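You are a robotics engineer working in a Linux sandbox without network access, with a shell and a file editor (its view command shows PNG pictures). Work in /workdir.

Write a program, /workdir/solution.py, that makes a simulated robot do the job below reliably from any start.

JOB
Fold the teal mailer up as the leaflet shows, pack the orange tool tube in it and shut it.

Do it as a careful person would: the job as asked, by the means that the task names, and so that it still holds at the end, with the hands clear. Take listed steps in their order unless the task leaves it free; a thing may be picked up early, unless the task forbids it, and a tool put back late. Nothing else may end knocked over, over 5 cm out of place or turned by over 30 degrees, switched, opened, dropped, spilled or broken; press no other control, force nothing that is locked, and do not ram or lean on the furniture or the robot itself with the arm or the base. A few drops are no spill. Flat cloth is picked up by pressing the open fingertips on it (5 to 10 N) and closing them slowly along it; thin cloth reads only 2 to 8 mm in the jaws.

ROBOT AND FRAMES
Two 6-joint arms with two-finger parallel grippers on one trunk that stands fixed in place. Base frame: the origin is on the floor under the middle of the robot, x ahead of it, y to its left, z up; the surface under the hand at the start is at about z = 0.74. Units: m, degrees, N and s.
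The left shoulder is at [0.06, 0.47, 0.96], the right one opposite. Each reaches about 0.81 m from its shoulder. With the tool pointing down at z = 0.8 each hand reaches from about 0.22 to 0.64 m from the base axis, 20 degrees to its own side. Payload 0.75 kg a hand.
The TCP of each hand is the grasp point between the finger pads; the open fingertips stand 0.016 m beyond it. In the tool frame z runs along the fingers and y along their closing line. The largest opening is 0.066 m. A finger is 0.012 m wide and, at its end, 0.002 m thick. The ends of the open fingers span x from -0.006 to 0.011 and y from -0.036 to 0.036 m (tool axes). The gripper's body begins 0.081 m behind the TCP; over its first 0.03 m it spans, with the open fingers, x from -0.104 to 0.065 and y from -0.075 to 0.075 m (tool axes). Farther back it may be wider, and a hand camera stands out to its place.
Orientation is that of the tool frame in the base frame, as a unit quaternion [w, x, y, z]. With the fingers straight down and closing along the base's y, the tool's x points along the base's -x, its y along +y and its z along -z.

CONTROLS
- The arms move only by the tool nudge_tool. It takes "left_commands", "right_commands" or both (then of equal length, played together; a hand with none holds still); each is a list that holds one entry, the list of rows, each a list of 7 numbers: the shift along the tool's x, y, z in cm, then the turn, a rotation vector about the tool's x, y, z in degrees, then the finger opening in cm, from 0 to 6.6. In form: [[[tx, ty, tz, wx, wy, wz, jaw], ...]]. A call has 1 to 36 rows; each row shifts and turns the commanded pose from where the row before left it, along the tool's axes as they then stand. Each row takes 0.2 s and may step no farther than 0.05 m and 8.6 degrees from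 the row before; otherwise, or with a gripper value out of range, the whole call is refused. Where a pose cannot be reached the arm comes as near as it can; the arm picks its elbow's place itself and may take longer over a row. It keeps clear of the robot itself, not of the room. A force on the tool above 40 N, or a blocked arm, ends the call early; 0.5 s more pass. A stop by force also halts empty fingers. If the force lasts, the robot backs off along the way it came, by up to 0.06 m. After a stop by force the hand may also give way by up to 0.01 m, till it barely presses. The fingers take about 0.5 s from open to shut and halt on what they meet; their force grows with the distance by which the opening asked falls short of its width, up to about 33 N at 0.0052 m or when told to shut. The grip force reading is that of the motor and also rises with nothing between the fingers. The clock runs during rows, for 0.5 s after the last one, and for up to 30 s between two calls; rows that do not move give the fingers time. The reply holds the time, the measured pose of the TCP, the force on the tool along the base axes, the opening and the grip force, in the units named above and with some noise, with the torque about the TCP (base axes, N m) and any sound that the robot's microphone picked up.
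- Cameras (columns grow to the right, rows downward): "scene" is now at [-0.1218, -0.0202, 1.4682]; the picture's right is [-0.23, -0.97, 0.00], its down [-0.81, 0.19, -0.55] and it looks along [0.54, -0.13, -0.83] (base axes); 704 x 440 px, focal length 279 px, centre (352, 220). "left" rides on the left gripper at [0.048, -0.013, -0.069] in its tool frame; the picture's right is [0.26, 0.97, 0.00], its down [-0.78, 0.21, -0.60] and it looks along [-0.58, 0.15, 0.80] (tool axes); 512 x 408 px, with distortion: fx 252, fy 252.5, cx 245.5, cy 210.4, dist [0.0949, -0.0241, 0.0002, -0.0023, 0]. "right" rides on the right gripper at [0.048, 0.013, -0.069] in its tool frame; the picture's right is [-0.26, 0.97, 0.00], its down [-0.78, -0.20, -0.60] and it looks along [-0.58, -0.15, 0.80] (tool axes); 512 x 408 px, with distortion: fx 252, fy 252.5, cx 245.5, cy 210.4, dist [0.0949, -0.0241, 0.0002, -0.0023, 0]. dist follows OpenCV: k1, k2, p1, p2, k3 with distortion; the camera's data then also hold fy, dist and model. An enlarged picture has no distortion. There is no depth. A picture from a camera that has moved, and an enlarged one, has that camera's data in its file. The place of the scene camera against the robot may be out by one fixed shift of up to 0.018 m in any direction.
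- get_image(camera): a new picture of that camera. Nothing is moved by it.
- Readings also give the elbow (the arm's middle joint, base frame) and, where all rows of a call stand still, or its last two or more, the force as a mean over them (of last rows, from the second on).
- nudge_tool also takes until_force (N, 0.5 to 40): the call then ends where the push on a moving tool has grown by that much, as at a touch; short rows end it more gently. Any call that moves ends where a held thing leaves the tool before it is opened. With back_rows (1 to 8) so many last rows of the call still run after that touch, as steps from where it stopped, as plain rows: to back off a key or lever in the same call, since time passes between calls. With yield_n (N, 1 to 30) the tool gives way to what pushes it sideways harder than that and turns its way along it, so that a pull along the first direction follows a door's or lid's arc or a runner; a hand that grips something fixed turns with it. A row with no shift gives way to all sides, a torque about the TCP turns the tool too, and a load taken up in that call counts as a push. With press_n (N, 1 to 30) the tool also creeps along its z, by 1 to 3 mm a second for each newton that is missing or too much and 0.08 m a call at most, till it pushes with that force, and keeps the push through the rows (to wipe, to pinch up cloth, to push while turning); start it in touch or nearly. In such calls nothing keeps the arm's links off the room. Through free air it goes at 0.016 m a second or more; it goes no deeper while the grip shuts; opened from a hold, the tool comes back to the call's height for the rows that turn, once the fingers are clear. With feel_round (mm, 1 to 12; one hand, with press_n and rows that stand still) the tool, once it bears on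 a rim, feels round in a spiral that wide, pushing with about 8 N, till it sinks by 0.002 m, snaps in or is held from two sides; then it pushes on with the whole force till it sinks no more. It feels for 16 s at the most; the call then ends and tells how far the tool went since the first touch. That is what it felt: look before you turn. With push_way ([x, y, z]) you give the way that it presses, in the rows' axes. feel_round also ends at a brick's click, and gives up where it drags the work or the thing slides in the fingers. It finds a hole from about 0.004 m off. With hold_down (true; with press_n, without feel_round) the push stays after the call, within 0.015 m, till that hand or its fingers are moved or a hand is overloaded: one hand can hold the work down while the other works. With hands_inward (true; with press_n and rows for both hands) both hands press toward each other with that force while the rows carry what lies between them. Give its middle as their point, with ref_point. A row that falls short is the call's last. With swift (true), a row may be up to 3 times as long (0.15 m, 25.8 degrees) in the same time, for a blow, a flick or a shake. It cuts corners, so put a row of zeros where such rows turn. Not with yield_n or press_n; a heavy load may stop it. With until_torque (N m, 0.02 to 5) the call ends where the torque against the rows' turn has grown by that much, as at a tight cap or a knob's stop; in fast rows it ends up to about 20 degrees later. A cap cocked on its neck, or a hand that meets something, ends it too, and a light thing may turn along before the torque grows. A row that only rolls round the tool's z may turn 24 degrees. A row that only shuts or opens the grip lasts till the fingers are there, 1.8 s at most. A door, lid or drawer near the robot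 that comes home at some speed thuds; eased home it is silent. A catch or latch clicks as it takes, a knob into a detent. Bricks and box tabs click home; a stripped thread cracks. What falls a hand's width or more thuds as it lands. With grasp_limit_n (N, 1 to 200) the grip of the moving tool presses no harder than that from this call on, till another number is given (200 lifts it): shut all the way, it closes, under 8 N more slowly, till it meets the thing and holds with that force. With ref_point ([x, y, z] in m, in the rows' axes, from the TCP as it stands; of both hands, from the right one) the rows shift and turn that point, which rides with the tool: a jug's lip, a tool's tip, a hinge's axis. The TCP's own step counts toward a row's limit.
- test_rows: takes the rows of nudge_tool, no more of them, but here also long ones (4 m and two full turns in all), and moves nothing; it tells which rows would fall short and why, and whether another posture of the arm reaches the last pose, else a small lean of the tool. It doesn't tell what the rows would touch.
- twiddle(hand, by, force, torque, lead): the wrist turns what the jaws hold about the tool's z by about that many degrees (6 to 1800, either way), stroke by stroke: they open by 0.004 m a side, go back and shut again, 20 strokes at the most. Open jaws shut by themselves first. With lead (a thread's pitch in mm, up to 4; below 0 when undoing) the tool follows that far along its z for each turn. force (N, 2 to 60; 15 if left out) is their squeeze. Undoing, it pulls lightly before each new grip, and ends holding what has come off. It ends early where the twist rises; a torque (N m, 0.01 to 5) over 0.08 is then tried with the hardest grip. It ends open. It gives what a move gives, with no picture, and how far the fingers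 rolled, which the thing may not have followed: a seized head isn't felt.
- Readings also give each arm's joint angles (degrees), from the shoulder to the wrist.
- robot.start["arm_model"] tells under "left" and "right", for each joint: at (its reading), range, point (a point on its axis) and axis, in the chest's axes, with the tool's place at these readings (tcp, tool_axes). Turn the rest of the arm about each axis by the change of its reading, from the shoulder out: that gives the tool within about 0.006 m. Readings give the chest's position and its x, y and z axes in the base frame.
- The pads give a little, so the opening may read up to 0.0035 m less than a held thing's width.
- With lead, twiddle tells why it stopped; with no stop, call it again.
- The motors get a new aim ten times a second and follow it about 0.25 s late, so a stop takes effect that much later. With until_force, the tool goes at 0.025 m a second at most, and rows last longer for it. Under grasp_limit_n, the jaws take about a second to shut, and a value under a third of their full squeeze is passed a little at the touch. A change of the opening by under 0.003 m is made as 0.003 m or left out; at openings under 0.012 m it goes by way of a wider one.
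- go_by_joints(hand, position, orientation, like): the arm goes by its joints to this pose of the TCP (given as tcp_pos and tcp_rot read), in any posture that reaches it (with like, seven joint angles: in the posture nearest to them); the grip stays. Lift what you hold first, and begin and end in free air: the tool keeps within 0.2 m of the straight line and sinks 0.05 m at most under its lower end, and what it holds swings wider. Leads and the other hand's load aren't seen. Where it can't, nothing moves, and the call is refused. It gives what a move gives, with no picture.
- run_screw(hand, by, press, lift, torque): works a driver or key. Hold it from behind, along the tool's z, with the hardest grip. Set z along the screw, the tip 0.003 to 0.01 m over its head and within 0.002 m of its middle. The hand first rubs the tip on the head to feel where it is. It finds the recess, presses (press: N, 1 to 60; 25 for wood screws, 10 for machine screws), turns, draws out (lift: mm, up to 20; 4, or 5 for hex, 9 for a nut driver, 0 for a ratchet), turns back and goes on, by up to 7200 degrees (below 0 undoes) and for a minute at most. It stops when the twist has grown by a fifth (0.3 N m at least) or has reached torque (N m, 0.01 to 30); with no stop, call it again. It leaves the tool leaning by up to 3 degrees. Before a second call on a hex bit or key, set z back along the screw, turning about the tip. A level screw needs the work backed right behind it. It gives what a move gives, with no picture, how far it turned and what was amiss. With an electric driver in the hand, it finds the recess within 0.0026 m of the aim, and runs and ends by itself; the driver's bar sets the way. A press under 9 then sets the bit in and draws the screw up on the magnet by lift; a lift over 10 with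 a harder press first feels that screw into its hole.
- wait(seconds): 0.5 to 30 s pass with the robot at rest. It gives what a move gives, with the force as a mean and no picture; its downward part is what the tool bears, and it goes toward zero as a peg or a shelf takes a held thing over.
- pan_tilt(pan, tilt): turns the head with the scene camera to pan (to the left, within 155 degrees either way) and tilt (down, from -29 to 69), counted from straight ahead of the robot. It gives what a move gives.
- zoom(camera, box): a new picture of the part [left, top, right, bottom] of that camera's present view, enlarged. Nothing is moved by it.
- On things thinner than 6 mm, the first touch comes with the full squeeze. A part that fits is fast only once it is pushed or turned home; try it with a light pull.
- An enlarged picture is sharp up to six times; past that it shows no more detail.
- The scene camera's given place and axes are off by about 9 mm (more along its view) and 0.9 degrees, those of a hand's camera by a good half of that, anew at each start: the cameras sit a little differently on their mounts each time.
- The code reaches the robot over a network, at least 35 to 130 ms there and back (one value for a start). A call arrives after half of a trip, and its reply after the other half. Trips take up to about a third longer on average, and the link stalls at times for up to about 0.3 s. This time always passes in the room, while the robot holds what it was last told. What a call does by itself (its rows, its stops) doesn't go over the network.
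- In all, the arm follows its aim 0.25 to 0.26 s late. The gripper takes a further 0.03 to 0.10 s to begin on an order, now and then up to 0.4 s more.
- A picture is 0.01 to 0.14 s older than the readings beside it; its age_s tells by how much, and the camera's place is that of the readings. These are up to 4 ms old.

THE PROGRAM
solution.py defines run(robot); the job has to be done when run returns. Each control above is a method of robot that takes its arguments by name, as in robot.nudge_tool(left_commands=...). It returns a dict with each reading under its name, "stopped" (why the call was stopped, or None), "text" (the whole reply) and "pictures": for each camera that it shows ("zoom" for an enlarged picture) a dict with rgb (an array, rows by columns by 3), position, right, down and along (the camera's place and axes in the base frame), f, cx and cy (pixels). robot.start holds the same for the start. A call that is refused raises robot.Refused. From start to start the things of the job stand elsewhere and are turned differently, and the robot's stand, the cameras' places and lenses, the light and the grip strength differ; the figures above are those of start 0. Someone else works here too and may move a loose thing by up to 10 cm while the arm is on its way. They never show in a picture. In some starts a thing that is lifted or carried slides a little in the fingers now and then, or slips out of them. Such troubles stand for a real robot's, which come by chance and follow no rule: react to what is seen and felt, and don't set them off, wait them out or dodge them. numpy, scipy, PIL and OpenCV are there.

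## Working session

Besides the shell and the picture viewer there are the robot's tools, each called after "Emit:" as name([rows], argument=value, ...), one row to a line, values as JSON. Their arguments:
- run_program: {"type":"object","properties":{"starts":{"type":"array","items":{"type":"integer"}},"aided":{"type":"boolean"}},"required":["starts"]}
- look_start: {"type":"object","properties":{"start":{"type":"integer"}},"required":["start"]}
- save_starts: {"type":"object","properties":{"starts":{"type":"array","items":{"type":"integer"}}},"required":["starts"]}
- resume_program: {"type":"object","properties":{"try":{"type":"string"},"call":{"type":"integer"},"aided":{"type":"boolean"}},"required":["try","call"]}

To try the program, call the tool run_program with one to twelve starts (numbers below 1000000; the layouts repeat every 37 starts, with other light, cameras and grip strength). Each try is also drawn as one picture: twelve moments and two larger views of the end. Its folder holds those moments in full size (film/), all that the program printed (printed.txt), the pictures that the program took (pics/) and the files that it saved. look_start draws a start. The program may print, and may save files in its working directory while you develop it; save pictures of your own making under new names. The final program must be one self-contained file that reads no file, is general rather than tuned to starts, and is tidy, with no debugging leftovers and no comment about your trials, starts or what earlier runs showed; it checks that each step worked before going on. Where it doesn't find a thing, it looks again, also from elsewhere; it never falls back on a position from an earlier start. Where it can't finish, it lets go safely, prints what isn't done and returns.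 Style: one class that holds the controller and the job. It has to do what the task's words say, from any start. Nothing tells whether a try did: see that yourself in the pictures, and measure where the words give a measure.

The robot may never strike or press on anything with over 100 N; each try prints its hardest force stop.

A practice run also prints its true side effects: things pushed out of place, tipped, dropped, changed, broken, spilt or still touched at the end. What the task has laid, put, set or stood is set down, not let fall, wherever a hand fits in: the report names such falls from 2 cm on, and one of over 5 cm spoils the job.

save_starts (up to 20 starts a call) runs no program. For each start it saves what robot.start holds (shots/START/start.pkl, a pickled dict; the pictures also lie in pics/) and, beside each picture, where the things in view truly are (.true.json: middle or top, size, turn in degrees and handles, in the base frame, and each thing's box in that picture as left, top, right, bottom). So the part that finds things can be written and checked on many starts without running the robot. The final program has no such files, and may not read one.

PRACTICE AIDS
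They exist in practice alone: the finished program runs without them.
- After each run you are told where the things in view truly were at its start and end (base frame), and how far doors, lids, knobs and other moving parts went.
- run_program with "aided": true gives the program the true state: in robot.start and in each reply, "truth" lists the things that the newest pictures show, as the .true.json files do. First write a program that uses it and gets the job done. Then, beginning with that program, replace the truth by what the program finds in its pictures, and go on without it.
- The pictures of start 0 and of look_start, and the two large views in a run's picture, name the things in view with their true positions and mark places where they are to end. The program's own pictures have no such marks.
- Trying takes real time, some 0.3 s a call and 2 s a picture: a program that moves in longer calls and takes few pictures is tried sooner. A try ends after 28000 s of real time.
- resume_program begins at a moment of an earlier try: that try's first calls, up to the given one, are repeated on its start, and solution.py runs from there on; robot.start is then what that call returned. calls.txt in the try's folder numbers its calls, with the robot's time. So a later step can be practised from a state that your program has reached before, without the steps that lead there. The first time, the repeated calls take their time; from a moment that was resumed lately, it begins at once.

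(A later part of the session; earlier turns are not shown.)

```bash
cd /workdir && cat ctl.py
```

```text
from collections import Counter
from itertools import product

import numpy as np
from scipy.spatial.transform import Rotation

SIDE = {'left': 1, 'right': -1}
OTHER = {'left': 'right', 'right': 'left'}
TABLE = 0.74
TIP = np.array([0.0047, 0, 0.016])           # middle of the fingertips, tool frame
SERVO = np.array([130, 220, 250, 35, 125, 10.])   # joint stiffness, N m / rad
MOST_TRIM = np.radians([4, 2.5, 2, 7, 2.5, 5])
Q_LOW = np.radians([-175, -104, 2, -174, -105, -175])
Q_HIGH = np.radians([175, 70, 178, 174, 126, 175])
UPRIGHT = np.array([0, 0.5, 1.3, 0, 20, 0])       # picks the posture with the wrist bent downward
REST = np.radians([0, 0, 0, 0, 70, 0])
READ_SIGN = {'left': np.array([-1, 1, 1, -1, 1, -1]), 'right': np.ones(6)}
FLANGE = np.array([[0, 0, 1], [0, 1, 0], [-1, 0, 0.]])
X, Y, Z = np.eye(3)


def cos(deg):
    return np.cos(np.radians(deg))


def sin(deg):
    return np.sin(np.radians(deg))


def turn(axis, deg):
    return Rotation.from_rotvec(np.radians(deg) * np.asarray(axis, float)).as_matrix()


def rotvec(R):
    return Rotation.from_matrix(R).as_rotvec()


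def lean(azimuth, tilt, roll=0):
    """A tool pointing down, rolled about the vertical, whose body then leans toward an azimuth."""
    return turn([-sin(azimuth), cos(azimuth), 0], tilt) @ turn(Z, roll) @ np.diag([-1., 1, -1])


def along(deg):
    """The direction that leans so far from the upright toward the mailer's front."""
    return np.array([-sin(deg), 0, cos(deg)])


def shoulder(hand):
    return np.array([0.06, 0.47 * SIDE[hand], 0.96])


def forward(hand, q):
    """TCP position and axes, and each joint's axis and a point on it."""
    d = np.degrees(q)
    waist = turn(Z, d[0])
    upper = waist @ turn(Y, d[1])
    fore = upper @ turn(Y, d[2] - 90)
    twist = fore @ turn(X, d[3])
    bend = twist @ turn(Y, d[4])
    elbow = shoulder(hand) + upper @ [0.06, 0, 0.3]
    wrist = elbow + 0.3 * fore[:, 0]
    axes = np.array([Z, upper[:, 1], fore[:, 1], fore[:, 0], twist[:, 1], bend[:, 0]])
    points = np.array([shoulder(hand), shoulder(hand), elbow, wrist, wrist, wrist])
    return wrist + 0.2 * bend[:, 0], bend @ turn(X, d[5]) @ FLANGE, axes, points


def inverse(hand, p, R, near):
    """The joint angles nearest to `near` that put the TCP at p, R; None when out of reach."""
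    w = p - 0.2 * R[:, 2] - shoulder(hand)
    a, b, d, crook = np.hypot(0.06, 0.3), 0.3, np.linalg.norm(w), np.arctan2(0.06, 0.3)
    if d >= a + b:
        return None
    q1 = np.arctan2(w[1], w[0])
    q2 = np.arctan2(np.hypot(w[0], w[1]), w[2]) - np.arccos((a * a + d * d - b * b) / (2 * a * d)) - crook
    q3 = np.pi - np.arccos((a * a + b * b - d * d) / (2 * a * b)) + crook
    N = (turn(Z, np.degrees(q1)) @ turn(Y, np.degrees(q2 + q3) - 90)).T @ R @ FLANGE.T
    q4, q5, q6 = np.arctan2(N[1, 0], -N[2, 0]), np.arccos(np.clip(N[0, 0], -1, 1)), np.arctan2(N[0, 1], N[0, 2])
    both = [np.array([q1, q2, q3, q4, q5, q6]),
            np.array([q1, q2, q3, q4 - np.copysign(np.pi, q4), -q5, q6 - np.copysign(np.pi, q6)])]
    return min(both, key=lambda q: np.linalg.norm(q - near))


class Ctl:
    DROOP = 1

    # ------------------------------------------------------------------ arms

    def read(self, hand):
        w, x, y, z = self.reply[hand + '_tcp_rot']
        return np.array(self.reply[hand + '_tcp_pos']), Rotation.from_quat([x, y, z, w]).as_matrix()

    def joints(self, hand):
        q = np.radians(np.delete(self.reply[hand + '_joint angles'], 2)) * READ_SIGN[hand]
        fine = inverse(hand, *self.read(hand), q)
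        return q if fine is None or np.abs(fine - q).max() > 0.02 else fine

    @staticmethod
    def true_tcp(hand, q, fault):
        p, R = forward(hand, q + fault[:6])[:2]
        foot = Rotation.from_rotvec(fault[9:12]).as_matrix()
        return shoulder(hand) + fault[6:9] + foot @ (p - shoulder(hand)), foot @ R

    def true_tip(self, hand):
        p, R = self.true_tcp(hand, self.joints(hand), self.fault[hand])
        return p + R @ TIP, R

    def solve(self, hand, tip, R, near):
        """The joint readings at which the fingertips truly are at this pose; at the forearm's last twist the tool leans a little."""
        fault = self.fault[hand]
        foot = Rotation.from_rotvec(fault[9:12]).as_matrix()
        for _ in range(5):
            q = inverse(hand, shoulder(hand) + foot.T @ (tip - R @ TIP - fault[6:9] - shoulder(hand)), foot.T @ R, near)
            if q is None:
                break
            q -= fault[:6]
            if (Q_LOW < q).all() and (q < Q_HIGH).all():
                return q
            beyond = q[3] - np.clip(q[3], Q_LOW[3] + 0.02, Q_HIGH[3] - 0.02)
            R = self.true_tcp(hand, q + beyond * np.array([0, 0, 0, -1, 0, np.cos(q[4])]), fault)[1]
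        raise RuntimeError(f'the {hand} hand cannot reach {tip.round(3)}')

    def resync(self):
        """Take the measured poses as the commanded ones, as the robot does after a stop."""
        for h in SIDE:
            self.sent[h] = self.halted(h)
            self.relax(h)

    def relax(self, hand):
        """Let the hand's next move begin where it is, without a push."""
        self.goal[hand] = (*self.true_tip(hand), self.joints(hand))
        self.push[hand], self.drift[hand], self.trim[hand] = np.zeros(3), np.zeros(6), np.zeros(6)

    def sag(self, hand, q):
        """How far each joint hangs behind its aim from the arm's weight, and from friction."""
        _, R, axes, points = forward(hand, q)
        moment = 0.88 * (points[2] - points[0]) + 1.44 * (points[3] - points[0]) + 0.103 * R[:, 2] - 0.014 * R[:, 0]
        load = 9.81 * np.cross(axes[1], Z) @ moment
        return (self.DROOP * np.radians([-0.02, -0.175 * load, -0.35, 0.05, -0.17, -0.08]),
                np.radians([0.14, 0.52 + 0.075 * load, 0.42, 0.17, 0.18, 0.15]))

    def halted(self, hand):
        """The pose that the robot aims at after a stop."""
        q = self.joints(hand)
        return forward(hand, q + 0.67 * self.sag(hand, q)[0])[:2]

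    def command(self, hand, tip, q):
        """The pose to ask for, so that the soft, rubbing joints end at these angles and the fingertips push as wanted."""
        _, _, axes, points = forward(hand, q)
        droop, friction = self.sag(hand, q)
        give = np.cross(axes, tip - points) @ self.push[hand] / SERVO
        return forward(hand, q + self.trim[hand] + droop + self.drift[hand] * friction + give)[:2]

    def row(self, hand):
        (p0, R0), (p, R) = self.sent[hand], self.command(hand, *self.goal[hand][::2])
        step, twist = p - p0, np.degrees(rotvec(R0.T @ R))
        part = 1 / max(1, np.linalg.norm(step) / 0.049, np.linalg.norm(twist) / 8.5)
        self.sent[hand] = p0 + part * step, R0 @ turn(twist, part)
        return [float(a) for a in (*(100 * part * R0.T @ step), *(part * twist), self.jaw[hand] / 10)]

    def jump(self, hand, way, near=UPRIGHT):
        """Go by the joints; this also ties the commanded pose to a known one."""
        tip, R = way[:2]
        q = self.solve(hand, tip, R, near)
        self.drift[hand], self.push[hand], self.trim[hand] = np.sign(q - self.joints(hand)), np.zeros(3), np.zeros(6)
        aim = self.command(hand, tip, q)
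        x, y, z, w = map(float, Rotation.from_matrix(aim[1]).as_quat())
        like = np.insert(np.degrees(q) * READ_SIGN[hand], 2, 0)
        self.reply = self.robot.go_by_joints(hand=hand, position=[float(a) for a in aim[0]], orientation=[w, x, y, z],
                                             like=[float(a) for a in like])
        if self.reply['stopped']:
            self.resync()
            raise RuntimeError(self.reply['stopped'])
        self.sent[hand], self.goal[hand] = aim, (tip, R, q)

    def plan(self, ways, speed, spin):
        """Cut each hand's way into steps of one row: (tip, R, joints, jaw, the leg's last jaw, push)."""
        legs = {}
        for h, way in ways.items():
            last, legs[h] = (*self.goal[h][:2], self.jaw[h], self.push[h]), []
            for point in way:
                twist = np.degrees(rotvec(last[1].T @ point[1]))
                need = max(5000 * np.linalg.norm(point[0] - last[0]) / speed, 5 * np.linalg.norm(twist) / spin,
                           np.linalg.norm(point[3] - last[3]) / 6, abs(point[2] - last[2]) / 22, 1)
                legs[h].append([last, point, twist, int(np.ceil(need - 1e-6))])
                last = point
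        if len({len(leg) for leg in legs.values()}) == 1:
            for together in zip(*legs.values()):
                count = max(leg[3] for leg in together)
                for leg in together:
                    leg[3] = count
        steps = {h: [] for h in legs}
        for h in legs:
            q = self.goal[h][2]
            for a, b, twist, count in legs[h]:
                for k in np.arange(1, count + 1) / count:
                    tip, R = a[0] + (b[0] - a[0]) * k, a[1] @ turn(twist, k)
                    q = self.solve(h, tip, R, q)
                    steps[h].append((tip, R, q, a[2] + (b[2] - a[2]) * k, b[2], a[3] + (b[3] - a[3]) * k))
        return steps

    def move(self, ways, speed=150, hold=0, spin=33, trim=None, **options):
        """Lead the hands through their lists of waypoints, in step where the lists are equally long.

        With trim, that share of the present error is added to what the hands lean against a load; else that fades."""
        steps = self.plan(ways, speed, spin)
        total = max(map(len, steps.values())) + hold
        trims = {h: (self.trim[h], np.zeros(6) if trim is None else
                     np.clip(self.trim[h] + trim * (self.goal[h][2] - self.joints(h)), -MOST_TRIM, MOST_TRIM)) for h in steps}
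        first = 0
        while first < total:
            rows = {h: [] for h in steps}
            for h in steps:
                for i in range(first, min(first + 36, total)):
                    tip, R, q, jaw, last_jaw, self.push[h] = steps[h][min(i, len(steps[h]) - 1)]
                    self.drift[h] = np.clip(self.drift[h] + (q - self.goal[h][2]) / 0.002, -1, 1)
                    self.trim[h] = trims[h][0] + (trims[h][1] - trims[h][0]) * min(1, (i + 1) / min(len(steps[h]), 4))
                    self.goal[h] = tip, R, q
                    if abs(jaw - last_jaw) < 3.5 or jaw < 12 and last_jaw < self.jaw[h]:
                        self.jaw[h] = last_jaw
                    elif abs(jaw - self.jaw[h]) > 3.5 and jaw >= 12:
                        self.jaw[h] = jaw
                    rows[h].append(self.row(h))
            self.reply = self.robot.nudge_tool(**{h + '_commands': [r] for h, r in rows.items()}, **options)
            stop = self.reply['stopped'] or ('out of reach' in self.reply['text'] and 'a hand fell short of its way')
            self.clicks += self.reply['text'].partition('heard:')[2].count('click')
            if not stop:
                first += 36
            elif 'left the tool' in stop:      # card that springs off a finger counts as a lost hold: go on from there
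                first += int(stop.split()[3]) - 1
                total = max(total, first + 2)
                for h in SIDE:
                    self.sent[h] = self.halted(h)
                    steps.setdefault(h, [(*self.goal[h], self.jaw[h], self.jaw[h], self.push[h])])
                    trims.setdefault(h, (self.trim[h], self.trim[h]))
            else:
                self.resync()
                raise RuntimeError(stop)

    def stay(self, hand):
        return *self.goal[hand][:2], self.jaw[hand], self.push[hand]

    def miss(self, hand):
        return 1000 * np.linalg.norm(self.true_tip(hand)[0] - self.goal[hand][0])

    def width(self, hand):
        return 1000 * self.reply[hand + '_grip_width']

    def within_reach(self, hand, way, bend):
        """Whether the hand can follow a way without stretching the arm or coming to a joint's end, its wrist bent so far."""
        joints = [UPRIGHT]
        try:
            for point in way:
                joints.append(self.solve(hand, *point[:2], joints[-1]))
        except RuntimeError:
            return False
        joints = np.degrees(joints[1:])
        return (joints[:, 2].min() > 35 and np.abs(joints[:, 3:]).max() < 165 and np.abs(np.diff(joints, axis=0)).max() < 110
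                and joints[:, 4].min() > bend)

    def follow(self, hand, way, speed=40, rounds=3):
        """Follow waypoints one call at a time, making up for what the load bends the arm."""
        for point in way:
            self.move({hand: [point]}, speed, 1, 25, trim=0.8)
        for _ in range(rounds):
            if self.miss(hand) > 1.5:
                self.move({hand: [self.stay(hand)]}, hold=1, trim=0.8)

    def base(self, hand, p, R, jaw=0):
        flip = np.diag([1., SIDE[hand], 1])
        return flip @ p + TABLE * Z, flip @ R @ flip, jaw, np.zeros(3)

    def home(self, hand, q):
        """The hand's resting place out at its own side, with the wrist as in these joint angles."""
        p, R = self.true_tcp(hand, np.r_[np.radians([-15 * SIDE[hand], -5, 112]), q[3:]], self.fault[hand])
        return p + R @ TIP, R, self.jaw[hand], np.zeros(3)

    def rise(self, hand, mm, way=Z):
        tip, R, _ = self.goal[hand]
        return tip + way * mm / 1000, R, self.jaw[hand], np.zeros(3)

    def reach(self, ways, speed=150, near=UPRIGHT):
        """Take up each hand's posture out at its own side, then bring it in along its way."""
        for h, way in ways.items():
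            q = self.solve(h, *way[-1][:2], near)
            for point in way[::-1]:
                q = self.solve(h, *point[:2], q)
            try:
                self.jump(h, self.home(h, q), q)
            except self.robot.Refused:
                self.jump(h, self.home(h, REST))
                self.jump(h, self.home(h, q), q)
        self.move(ways, speed, 1)

    def leave(self, *hands, up=70, way=Z):
        self.move({h: [self.rise(h, up, way), self.home(h, self.goal[h][2])] for h in hands})

    # ------------------------------------------------------ the mailer's frame

    def at(self, hand, p, R, jaw=0, push=(0, 0, 0), finger=0, pose=None):
        """A waypoint in the mailer's frame (mm), written for the left hand and mirrored for the right.

        p is where the middle of the fingertips goes, or with finger = +-1 the tip on that side of the tool's y."""
        origin, axes = pose or (self.origin, self.axes)
        frame = axes * [self.end, SIDE[hand], 1]
        p = np.array(p, float) - R[:, 1] * finger * (jaw / 2 + 1.5)
        return origin + frame @ p / 1000, frame @ R * [1, self.end * SIDE[hand], 1], jaw, frame @ push

    def where(self, hand, finger=0):
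        """The measured place of a fingertip, in the terms of at()."""
        tip, R = self.true_tip(hand)
        across = R[:, 1] * finger * self.end * SIDE[hand] * (self.width(hand) / 2 + 1.5)
        return (1000 * (tip - self.origin) + across) @ self.axes * [self.end, SIDE[hand], 1]
```

```bash
cd /workdir && cat ops.py | head -330
```

```text
from see import *

ENDS = {'back': 1, 'front': -1}
BENDS = 16, 8, -90      # a wrist that is nearly straight has to spin for small moves, so ways that keep it bent come first
LEANINGS = (90, 20, 90), (110, 32, 90), (90, 8, 90), (130, 40, 110), (55, 30, 90)      # of a hand that slides the mailer
FLOOR_HOLD = (-12, 30, 3), (125, 22, 75)      # place and lean of a hand in the box that leaves the far side to the other one


class Ops(Eyes):
    # --------------------------------------------------- holding and sliding

    def approach(self, ways, **options):
        """Bring hands near the mailer, and make sure that it is still where it was."""
        self.reach(ways, **options)
        self.check_place(8, 4)

    def check_place(self, mm, degrees):
        origin, axes = self.origin, self.axes
        self.look()
        if 1000 * np.linalg.norm(self.origin - origin) > mm or abs(heading_of(axes.T @ self.axes)) > degrees:
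            raise RuntimeError('the mailer has been moved')

    def slant(self):
        """How far to the front a hand goes for each mm up, so as to pass a standing lid that leans over the box."""
        return 0.3 * (self.angles['back wall'] > 60)

    def hold_down(self, spots, force):
        """Set closed fingertips on the card and press from the height at which they touch it; gives those heights."""
        def way(hand, up, push=0):
            spot, R = spots[hand]
            return self.at(hand, spot + up * Z - self.end * self.slant() * max(up - 6, 0) * X, R, 0, -push * Z)

        self.approach({h: [way(h, 87), way(h, 60)] for h in spots})
        self.move({h: [way(h, 11)] for h in spots}, 100, 1)
        self.move({h: [way(h, 5.5 * abs(spots[h][1][2, 0]), 7)] for h in spots}, 30, 2)
        heights = {h: np.clip(self.where(h)[2] - spots[h][0][2] - 1, -3, 4) for h in spots}
        self.move({h: [way(h, heights[h], force)] for h in spots}, hold=1)
        return heights

    def hold(self, hand, spot, leaning, force=15):
        self.hold_down({hand: (spot, lean(*leaning))}, force)
        self.holder = hand
        self.look()

    def let_go(self, *hands):
        self.move({h: [self.rise(h, 1), self.rise(h, 10)] for h in hands}, 40)
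        self.holder = None
        self.leave(*hands, way=Z - self.slant() * self.axes[:, 0])

    def back_off(self):
        """Open the jaws a little and draw each hand back along its fingers, then home; the one that holds goes last."""
        for hand, attempt in product(sorted(SIDE, key=lambda h: h == self.holder), range(5)):
            self.relax(hand)
            tip, R, q = self.goal[hand]
            if np.linalg.norm(tip - self.home(hand, q)[0]) < 0.04:
                continue
            jaw = min(self.width(hand) + 16, 66) if self.width(hand) > self.jaw[hand] + 1 else self.jaw[hand]
            ways = {hand: [(tip + 0.002 * Z, R, jaw, 0 * Z), (tip + 0.01 * Z - 0.06 * R[:, 2], R, jaw, 0 * Z)]}
            if self.holder == OTHER[hand]:
                ways[self.holder] = [(*self.stay(self.holder)[:3], -8 * Z)]
            try:
                if attempt == 0 and self.jaw[hand] == 0 and self.width(hand) > 22:      # the tube is set down first
                    self.move({hand: [(np.r_[tip[:2], TABLE + 0.014], R, 0, 0 * Z)]}, 40, until_force=20)
                elif attempt < 4:
                    self.move(ways, 50, grasp_limit_n=200)
                    self.leave(hand, up=60)
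                else:
                    self.jump(hand, self.home(hand, REST))
            except (RuntimeError, self.robot.Refused) as trouble:
                print(f'While backing off: {trouble}')
        self.holder = None

    def holds(self, hand):
        """The places and leans at which a hand may press on the mailer as it is folded now, the best first."""
        if self.rolled(hand):
            return product([(-15, 90, 57)], ((105, 25, 90), *LEANINGS))
        if self.angles[hand + ' outer'] > 15:
            return [FLOOR_HOLD]
        if self.angles['back wall'] > 15:
            return product([(0, 170, 3), (35, 170, 3), (-35, 170, 3)], LEANINGS)
        return product([*((u, 115, 3) for u in (0, 40, -40, 80, -80)), (170, 100, 3), (170, 60, 3)], LEANINGS)

    def pick_hold(self, hand, holds, poses):
        """The first of these places and leans from which the hand can drag the mailer through these poses, or None."""
        for bend, (place, leaning) in product(BENDS, holds):
            way = [self.at(hand, place + up * Z, lean(*leaning), pose=pose)
                   for pose, up in ((poses[0], 85), *product(poses, [0]), (poses[-1], 80))]
            nearest = min(tip[0] - 0.1 * R[0, 2] - np.abs(R[0, :2]) @ [0.022, 0.077] for tip, R, *_ in way)
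            if nearest > 0.206 and self.within_reach(hand, way, bend):      # the gripper's rail stays off the robot's deck
                return place, lean(*leaning)

    def plan_slide(self, x, y):
        """Holds and poses for a slide to this place: all of the way, else a part of it, else a part with one hand."""
        start, heading = self.origin, heading_of(self.axes)
        early = np.sign(start[0] - x)      # turn it where it is farthest from the leaflet
        poses = [(start + (k + early * k * (1 - k)) * ([x, y, TABLE] - start), turn(Z, (1 - k) * heading))
                 for k in np.linspace(0, 1, 7)]
        for count in (7, 4, 2):
            spots = {h: self.pick_hold(h, self.holds(h), poses[:count]) for h in SIDE}
            if all(spots.values()):
                return spots, poses[:count]
        poses = [(place, self.axes) for place, _ in poses[:3]]
        for hand in sorted(SIDE, key=lambda h: SIDE[h] * (y - start[1])):
            if spot := self.pick_hold(hand, [*product([(20, 0, 3)], LEANINGS), *self.holds(hand)], poses):
                return {hand: spot}, poses
        raise RuntimeError('the mailer is out of reach')

    def slide(self, x, y):
        """Drag the mailer toward this place and square to the robot, with a hand on each side."""
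        spots, poses = self.plan_slide(x, y)
        heights = self.hold_down(spots, 8)
        press = lambda h, pose: self.at(h, spots[h][0] + heights[h] * Z, spots[h][1], 0, -8 * Z, pose=pose)
        self.move({h: [press(h, pose) for pose in poses[1:]] for h in spots}, 50, 2)
        self.origin, self.axes = poses[-1]
        lead = np.zeros(3)      # the arms are soft, so they have to aim beyond the place
        for _ in range(4 * (len(poses) == 7)):
            self.look()
            miss = self.misplaced(x, y)
            if (np.abs(miss) < [3, 2.5, 1]).all():
                break
            lead = np.clip(lead - miss, -16, 16)
            pose = poses[-1][0] + [*lead[:2] / 1000, 0], turn(Z, lead[2])
            self.move({h: [press(h, pose)] for h in spots}, 30, 2)
        self.move({h: [(np.r_[self.true_tip(h)[0][:2], self.goal[h][0][2]], *self.stay(h)[1:])] for h in spots})
        self.let_go(*spots)

    def drag(self, dx, *hands):
        """Shift the mailer ahead with the holds that these hands have on it."""
        before = self.true_tip(self.holder)[0]
        light = {h: (*self.stay(h)[1:3], -9 * Z * (h == self.holder)) for h in hands}      # a finger that presses hard digs in
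        self.move({h: [(self.goal[h][0] + k * dx * X, *light[h]) for k in (0, 1)] for h in hands}, 50, 2, trim=0)
        self.origin = self.origin + (self.true_tip(self.holder)[0] - before) * [1, 1, 0]
        self.note('dragged', *self.where('left'), self.width('left'), shot=1)

    def misplaced(self, x, y):
        return np.r_[1000 * (self.origin[:2] - [x, y]), heading_of(self.axes)]

    def pry(self, hand, hinge, length, top, R, near=UPRIGHT):
        """Push the lower finger against a flat panel's outer edge and carry that edge up by friction."""
        finger = np.sign(R[1, 1])

        def spot(r, z, inward=0, down=0):
            return self.at(hand, (hinge[0], hinge[1] + r, z), R, 66, (0, -inward, -down), finger)

        self.reach({hand: [spot(length + 10, 80), spot(length + 9, 10)]}, near=near)
        self.move({hand: [spot(length + 7, 2), spot(length + 6, -2, 0, 3)]}, 30, 2)
        z = self.where(hand, finger)[2]
        self.move({hand: [spot(length - 1.5, z - 0.8, 4, 1), spot(length - 1.5, z - 0.8, 9)]}, 20, 2)
        give, r = self.where(hand, finger)[1] - hinge[1] - length, length - 1.5      # the whole mailer gives a little
        self.note('pry', z, give, shot=1)
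        arc = [(a, np.interp(a, [20, 50], [9, 3])) for a in (4, 9, 14, 20, *np.linspace(28, top, 4))]
        self.move({hand: [spot(give + r * cos(a) + 1.5 * sin(a), z + 1.5 + r * sin(a) - 1.5 * cos(a), f * cos(a), f * sin(a))
                          for a, f in arc]}, 30, 5)
        self.note('pried', shot=1)
        self.move({hand: [spot((r + 12) * cos(top), (r + 12) * sin(top)), spot(length + 15, 25)]}, 80)

    # ------------------------------------------------------ the end walls

    def fork(self, hand, wall, r, v, behind, jaw=66, push=(0, 0, 0), lag=0):
        """The outer fingertip behind the wall at that angle, the hand reaching in from the side."""
        rise, swing = (np.interp(wall, (0, 20, 45, 75, 115, 140), row) for row in (
            (34, 28, 10, 0, 0, -5), (0, 3, 22, 30, 31, 32)))
        F = turn(-Y, wall)
        R = turn(-Y, wall - lag) @ turn(X, rise) @ turn(Z, -swing) @ lean(90, 90)
        return self.at(hand, np.array([56.5, 0, 1.5]) + F @ [r, v, -behind], R, jaw, F @ push, finger=1)

    def fold_wall(self, end):
        self.end = ENDS[end]
        self.hold('right', *(((-16, 10, 3), (0, 0, -168), 21) if end == 'back' else ((14, 22, 3), (40, 4, -3))))
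        self.raise_wall('left', end + ' wall', f'left {end} ear')
        if end == 'back':      # the lid is off the table now, so there is room to come away from the robot's deck
            self.drag(0.375 - self.origin[0], *SIDE)
        self.tip_wall('left')
        self.press_wall('right', end + ' wall', self.overfold[end])
        self.overfold[end] += 4      # in case that it has to be done again

    def raise_wall(self, hand, wall, ear):
        """Pry the ear up, lift the wall by it, then get a finger behind the wall itself and grip it."""
        way = lambda a, v, behind=2, r=42, jaw=66: self.fork(hand, a, r, v, behind, jaw, lag=min(a / 4, 5, 16 - a / 3))
        first = np.clip(self.angles[wall] - 8 + 1.1 * min(self.angles[ear], 0), 9, 55)
        if self.angles[wall] > 15:
            self.reach({hand: [way(first, 200, -50, 90), way(first, 165)]}, near=-UPRIGHT)
        else:
            if self.angles[ear] < 9.5:
                self.pry(hand, (78, 90.5), 53.5, 36, lean(90, 15))
                self.leave(hand, up=30)
                self.look(ear)
                if self.angles[ear] < 9.5:
                    raise RuntimeError(f'the {ear} did not come up')
            self.reach({hand: [way(0, 200, -60, 38), way(0, 165, -14, 38)]}, near=-UPRIGHT)
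            self.move({hand: [way(0, 145, -5, 38), way(0, 120, -2, 38), way(0, 89, -1, 38)]}, 50, 1)
            self.note('under', *self.where(hand, 1), shot=1)
            self.move({hand: [way(a, 88, r=38) for a in (10, 20, 30, 42)]}, 25, 3)
            self.note('up', *self.where(hand, 1), shot=1)
            self.move({hand: [way(20, 92)]}, 30)
        self.move({hand: [way(first, 96), way(first, 76)]}, 30, 1)
        self.note('in', *self.where(hand, 1), shot=1)
        arc = ((25, 76), (40, 76, 2, 42, 55), (55, 76, 2, 43, 32), (62, 76, 2, 43, 12))
        self.follow(hand, [way(*a) for a in arc if a[0] > first], rounds=2)
        self.note('arc', *self.where(hand, 1), shot=1)
        self.move({hand: [way(62, 76, 3, 43, 0)]}, hold=3, trim=0)
        self.note('grip', *self.where(hand), self.width(hand), shot=1)
        if self.width(hand) < 1:
            raise RuntimeError(f'the {wall} is not in the jaws')

    def on_wall(self, hand):
        """How far the fingertips are from the end wall's crease, and at what angle."""
        u, _, z = self.where(hand) - [56.5, 0, 1.5]
        return np.hypot(u, z), np.degrees(np.arctan2(z, u))

    def tip_wall(self, hand):
        """Lead the gripped wall past the upright; the push toward its crease keeps the floor on the table."""
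        def way(a, r=43):
            down, lag, drive = (np.interp(a, (55, 80, 100, 140), row) for row in ((2, 18, 20, 10), (-5, -8, -4, 8), (1, 4, 6, 10)))
            return self.fork(hand, a, r, 77, 1.5, 0, (-down, 0, drive), lag)

        holder = OTHER[hand]
        self.move({hand: [way(70), way(82)]}, 20, 1, 20)
        self.move({holder: [self.rise(holder, 1), self.rise(holder, 10)]}, 40)
        self.holder = None
        tip, R, _ = self.goal[holder]
        self.move({holder: [(tip + self.axes @ step, R, 0, 0 * Z) for step in ([-0.02, 0, 0.07], [-0.03, 0.18 * SIDE[holder], 0.1])]})
        self.leave(holder, up=10)
        self.note('alone', *self.where(hand), shot=1)
        r = np.clip(self.on_wall(hand)[0], 35, 43)
        self.move({hand: [way(a, r) for a in (95, 108, 122, 135)]}, 20, 1, 20)
        self.note('tipped', *self.where(hand), self.width(hand))

    def press_wall(self, hand, wall, most):
        """Take the tipped wall over from the other hand and press it so far that it springs back to upright."""
        def way(a, force=0, gap=0, r=43, ahead=0):
            return self.at(hand, np.array([56.5, 0, 1.5]) + turn(-Y, a) @ [r, v, -2 - gap], R, 0, (-ahead, 0, -force), pose=pose)

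        def reached():      # the card's middle lies 5.8 mm under the fingertips' middle
            self.angles.update(unbent)
            self.check_place(25, 12)
            r, angle = self.on_wall(hand)
            self.angles[wall] = angle + np.degrees(5.8 / r)
            return self.angles[wall]

        other, R, dwell = OTHER[hand], lean(65, 20), 0
        unbent = {name: angle for name, angle in self.angles.items() if 'wall' not in name}
        v, force = (22, 9) if wall == 'front wall' else (-10, 13)      # the front wall has a notch in its middle
        if self.width(other) < 1:
            raise RuntimeError(f'the {wall} has slipped from the jaws')
        self.angles[wall] = 130
        self.look()
        pose, gripped = (self.origin, self.axes), np.clip(self.on_wall(other)[0], 33, 45)
        self.reach({hand: [self.at(hand, (50, 170, 150), R), self.at(hand, (45, v, 80), R), way(133, 0, 14)]})
        self.move({hand: [way(134), way(139, 12, ahead=5)]}, 30)
        self.note('both', *self.where(hand), shot=1)
        # From a steep wall the mailer would shoot away under one finger, so the other hand follows with a light grip.
        follower, self.angles[wall] = self.fork(other, 145, gripped, 77, 1.5, 0, (-6, 0, 0), 16), 142
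        for push in (16, 21, 25):
            self.move({hand: [way(146, push, ahead=5)], other: [follower]}, 10, 3, grasp_limit_n=10)
            angle = reached()
            self.note('deep', angle, *self.where(hand), self.width(other), shot=1)
            if angle > 141.5:
                break
        pose = self.origin, self.axes
        self.move({hand: [way(147, push, ahead=2), way(148, force + 3)],
                   other: [self.fork(other, 145, *place, 9, 16, lag=16) for place in ((gripped, 77), (85, 155))]}, 80, grasp_limit_n=200)
        self.note('handed', *self.where(hand), shot=1)
        self.leave(other, up=30)
        self.angles[wall] = 148
        for _ in range(10):
            self.move({hand: [way(most + 3, force)]}, 25, 6)
            short = most - reached()
            self.note('pressed', force, short, *self.where(hand), shot=1)
            dwell += int(short < 1.5) + int(short < -3)
            if dwell >= 4:
                break
            force = np.clip(force + 0.9 * np.clip(short, -4, 5), 3, 27)
        pose, r = (self.origin, self.axes), np.clip(self.on_wall(hand)[0], 32, 43)
        self.move({hand: [way(135, 6, r=r), way(120, 2, r=r), way(100, r=r + 2), way(85), way(80, 0, 10)]}, 30)
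        self.angles.update({**unbent, wall: 88})
        self.move({hand: [self.at(hand, (85, 60, 70), R), self.at(hand, (85, 190, 130), R)]})
        self.leave(hand, up=10)

    def nudge_wall(self, end, to):
        """Push a standing wall in or out to an angle; the crease's friction keeps part of that."""
        hand, now = 'left', self.angles[end + ' wall']
        R, side = turn(-Y, 84) @ turn(Z, -33) @ lean(90, 90), np.sign(to - now)

        def way(wall, v, r=40, push=0):
            F = turn(-Y, wall)
            return self.at(hand, np.array([56.5, 0, 1.5]) + F @ [r, v, -3 * side], R, 0, F @ Z * push * side)

        self.hold('right', (-12, 22, 3), (140, 7, 183))
        self.end, clear = ENDS[end], now - 24 * side
        self.reach({hand: [way(clear, 200, 125), way(clear, 140, 80)]}, near=-UPRIGHT)
        self.move({hand: [way(clear, 72)]}, 80)
        self.move({hand: [way(to, 72, push=3)]}, 30, 8)
        self.note('pushed', *self.where(hand), shot=1)
        self.move({hand: [way(now - 12 * side, 72)]}, 15)
        self.move({hand: [way(clear, 72), way(clear, 150, 85)]}, 80)
        self.leave(hand, up=30)
        self.let_go('right')

    def fold_ear(self, hand, end):
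        """Sweep the ear inward with one finger, low down so that its wall stays put, then pinch it to the wall."""
        def way(n, v, jaw, r=24, wall=84, push=(0, 0, 0)):
            F = turn(-Y, wall)
            R = turn(-Y, 85) @ turn(Z, -32) @ lean(90, 90)
            return self.at(hand, np.array([56.5, 0, 1.5]) + F @ [r, v, n], R, jaw, F @ push, -1)

        self.hold(OTHER[hand], (-12, 22, 3), (140, 7, 183))
        self.end, ear = ENDS[end], min(self.angles[f'{hand} {end} ear'], 0)
        back = 53 * sin(ear) - 14
        self.reach({hand: [way(0, 200, 0, 130), way(back, 180, 0, 80)]}, near=-UPRIGHT)
        self.move({hand: [way(back, 170, 0, 55), way(back, 90 + 38 * cos(ear), 0)]}, 100, 1)
        for a in ((back / 2, 130, 0), (4, 133, 14), (19, 127, 30), (29, 115, 42), (32, 100, 46), (30, 86, 44, 25), (22, 75, 36, 26)):
            self.move({hand: [way(*a)]}, 35, 1)
            self.note('sweep', shot=a[0] in (19, 32, 22))
        self.move({hand: [way(3, 75, 0, 26, 89, (0, -3, 0))]}, hold=3)
        self.note('pinched', *self.where(hand), self.width(hand), shot=1)
        self.move({hand: [way(22, 74, 36, 25, 89), way(26, 100, 36, 25, 89), way(24, 160, 36, 75)]}, 60)
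        self.leave(hand, up=30)
        self.let_go(OTHER[hand])

    # ----------------------------------------------------- the side walls

    @staticmethod
    def astride(tilt, pitch):
        """The tool across a side wall, leaning outward, its camera bracket toward the front."""
        return lean(90, tilt) @ turn(Y, pitch) @ turn(Z, 180)

    def roller(self, hand, outer, bend, r, push, s=42, tilt=None, jaw=None):
        """One fingertip on the side flap's last panel and the other behind its outer wall, at these crease angles."""
        way = lambda a: np.array([0, cos(a), sin(a)])
```

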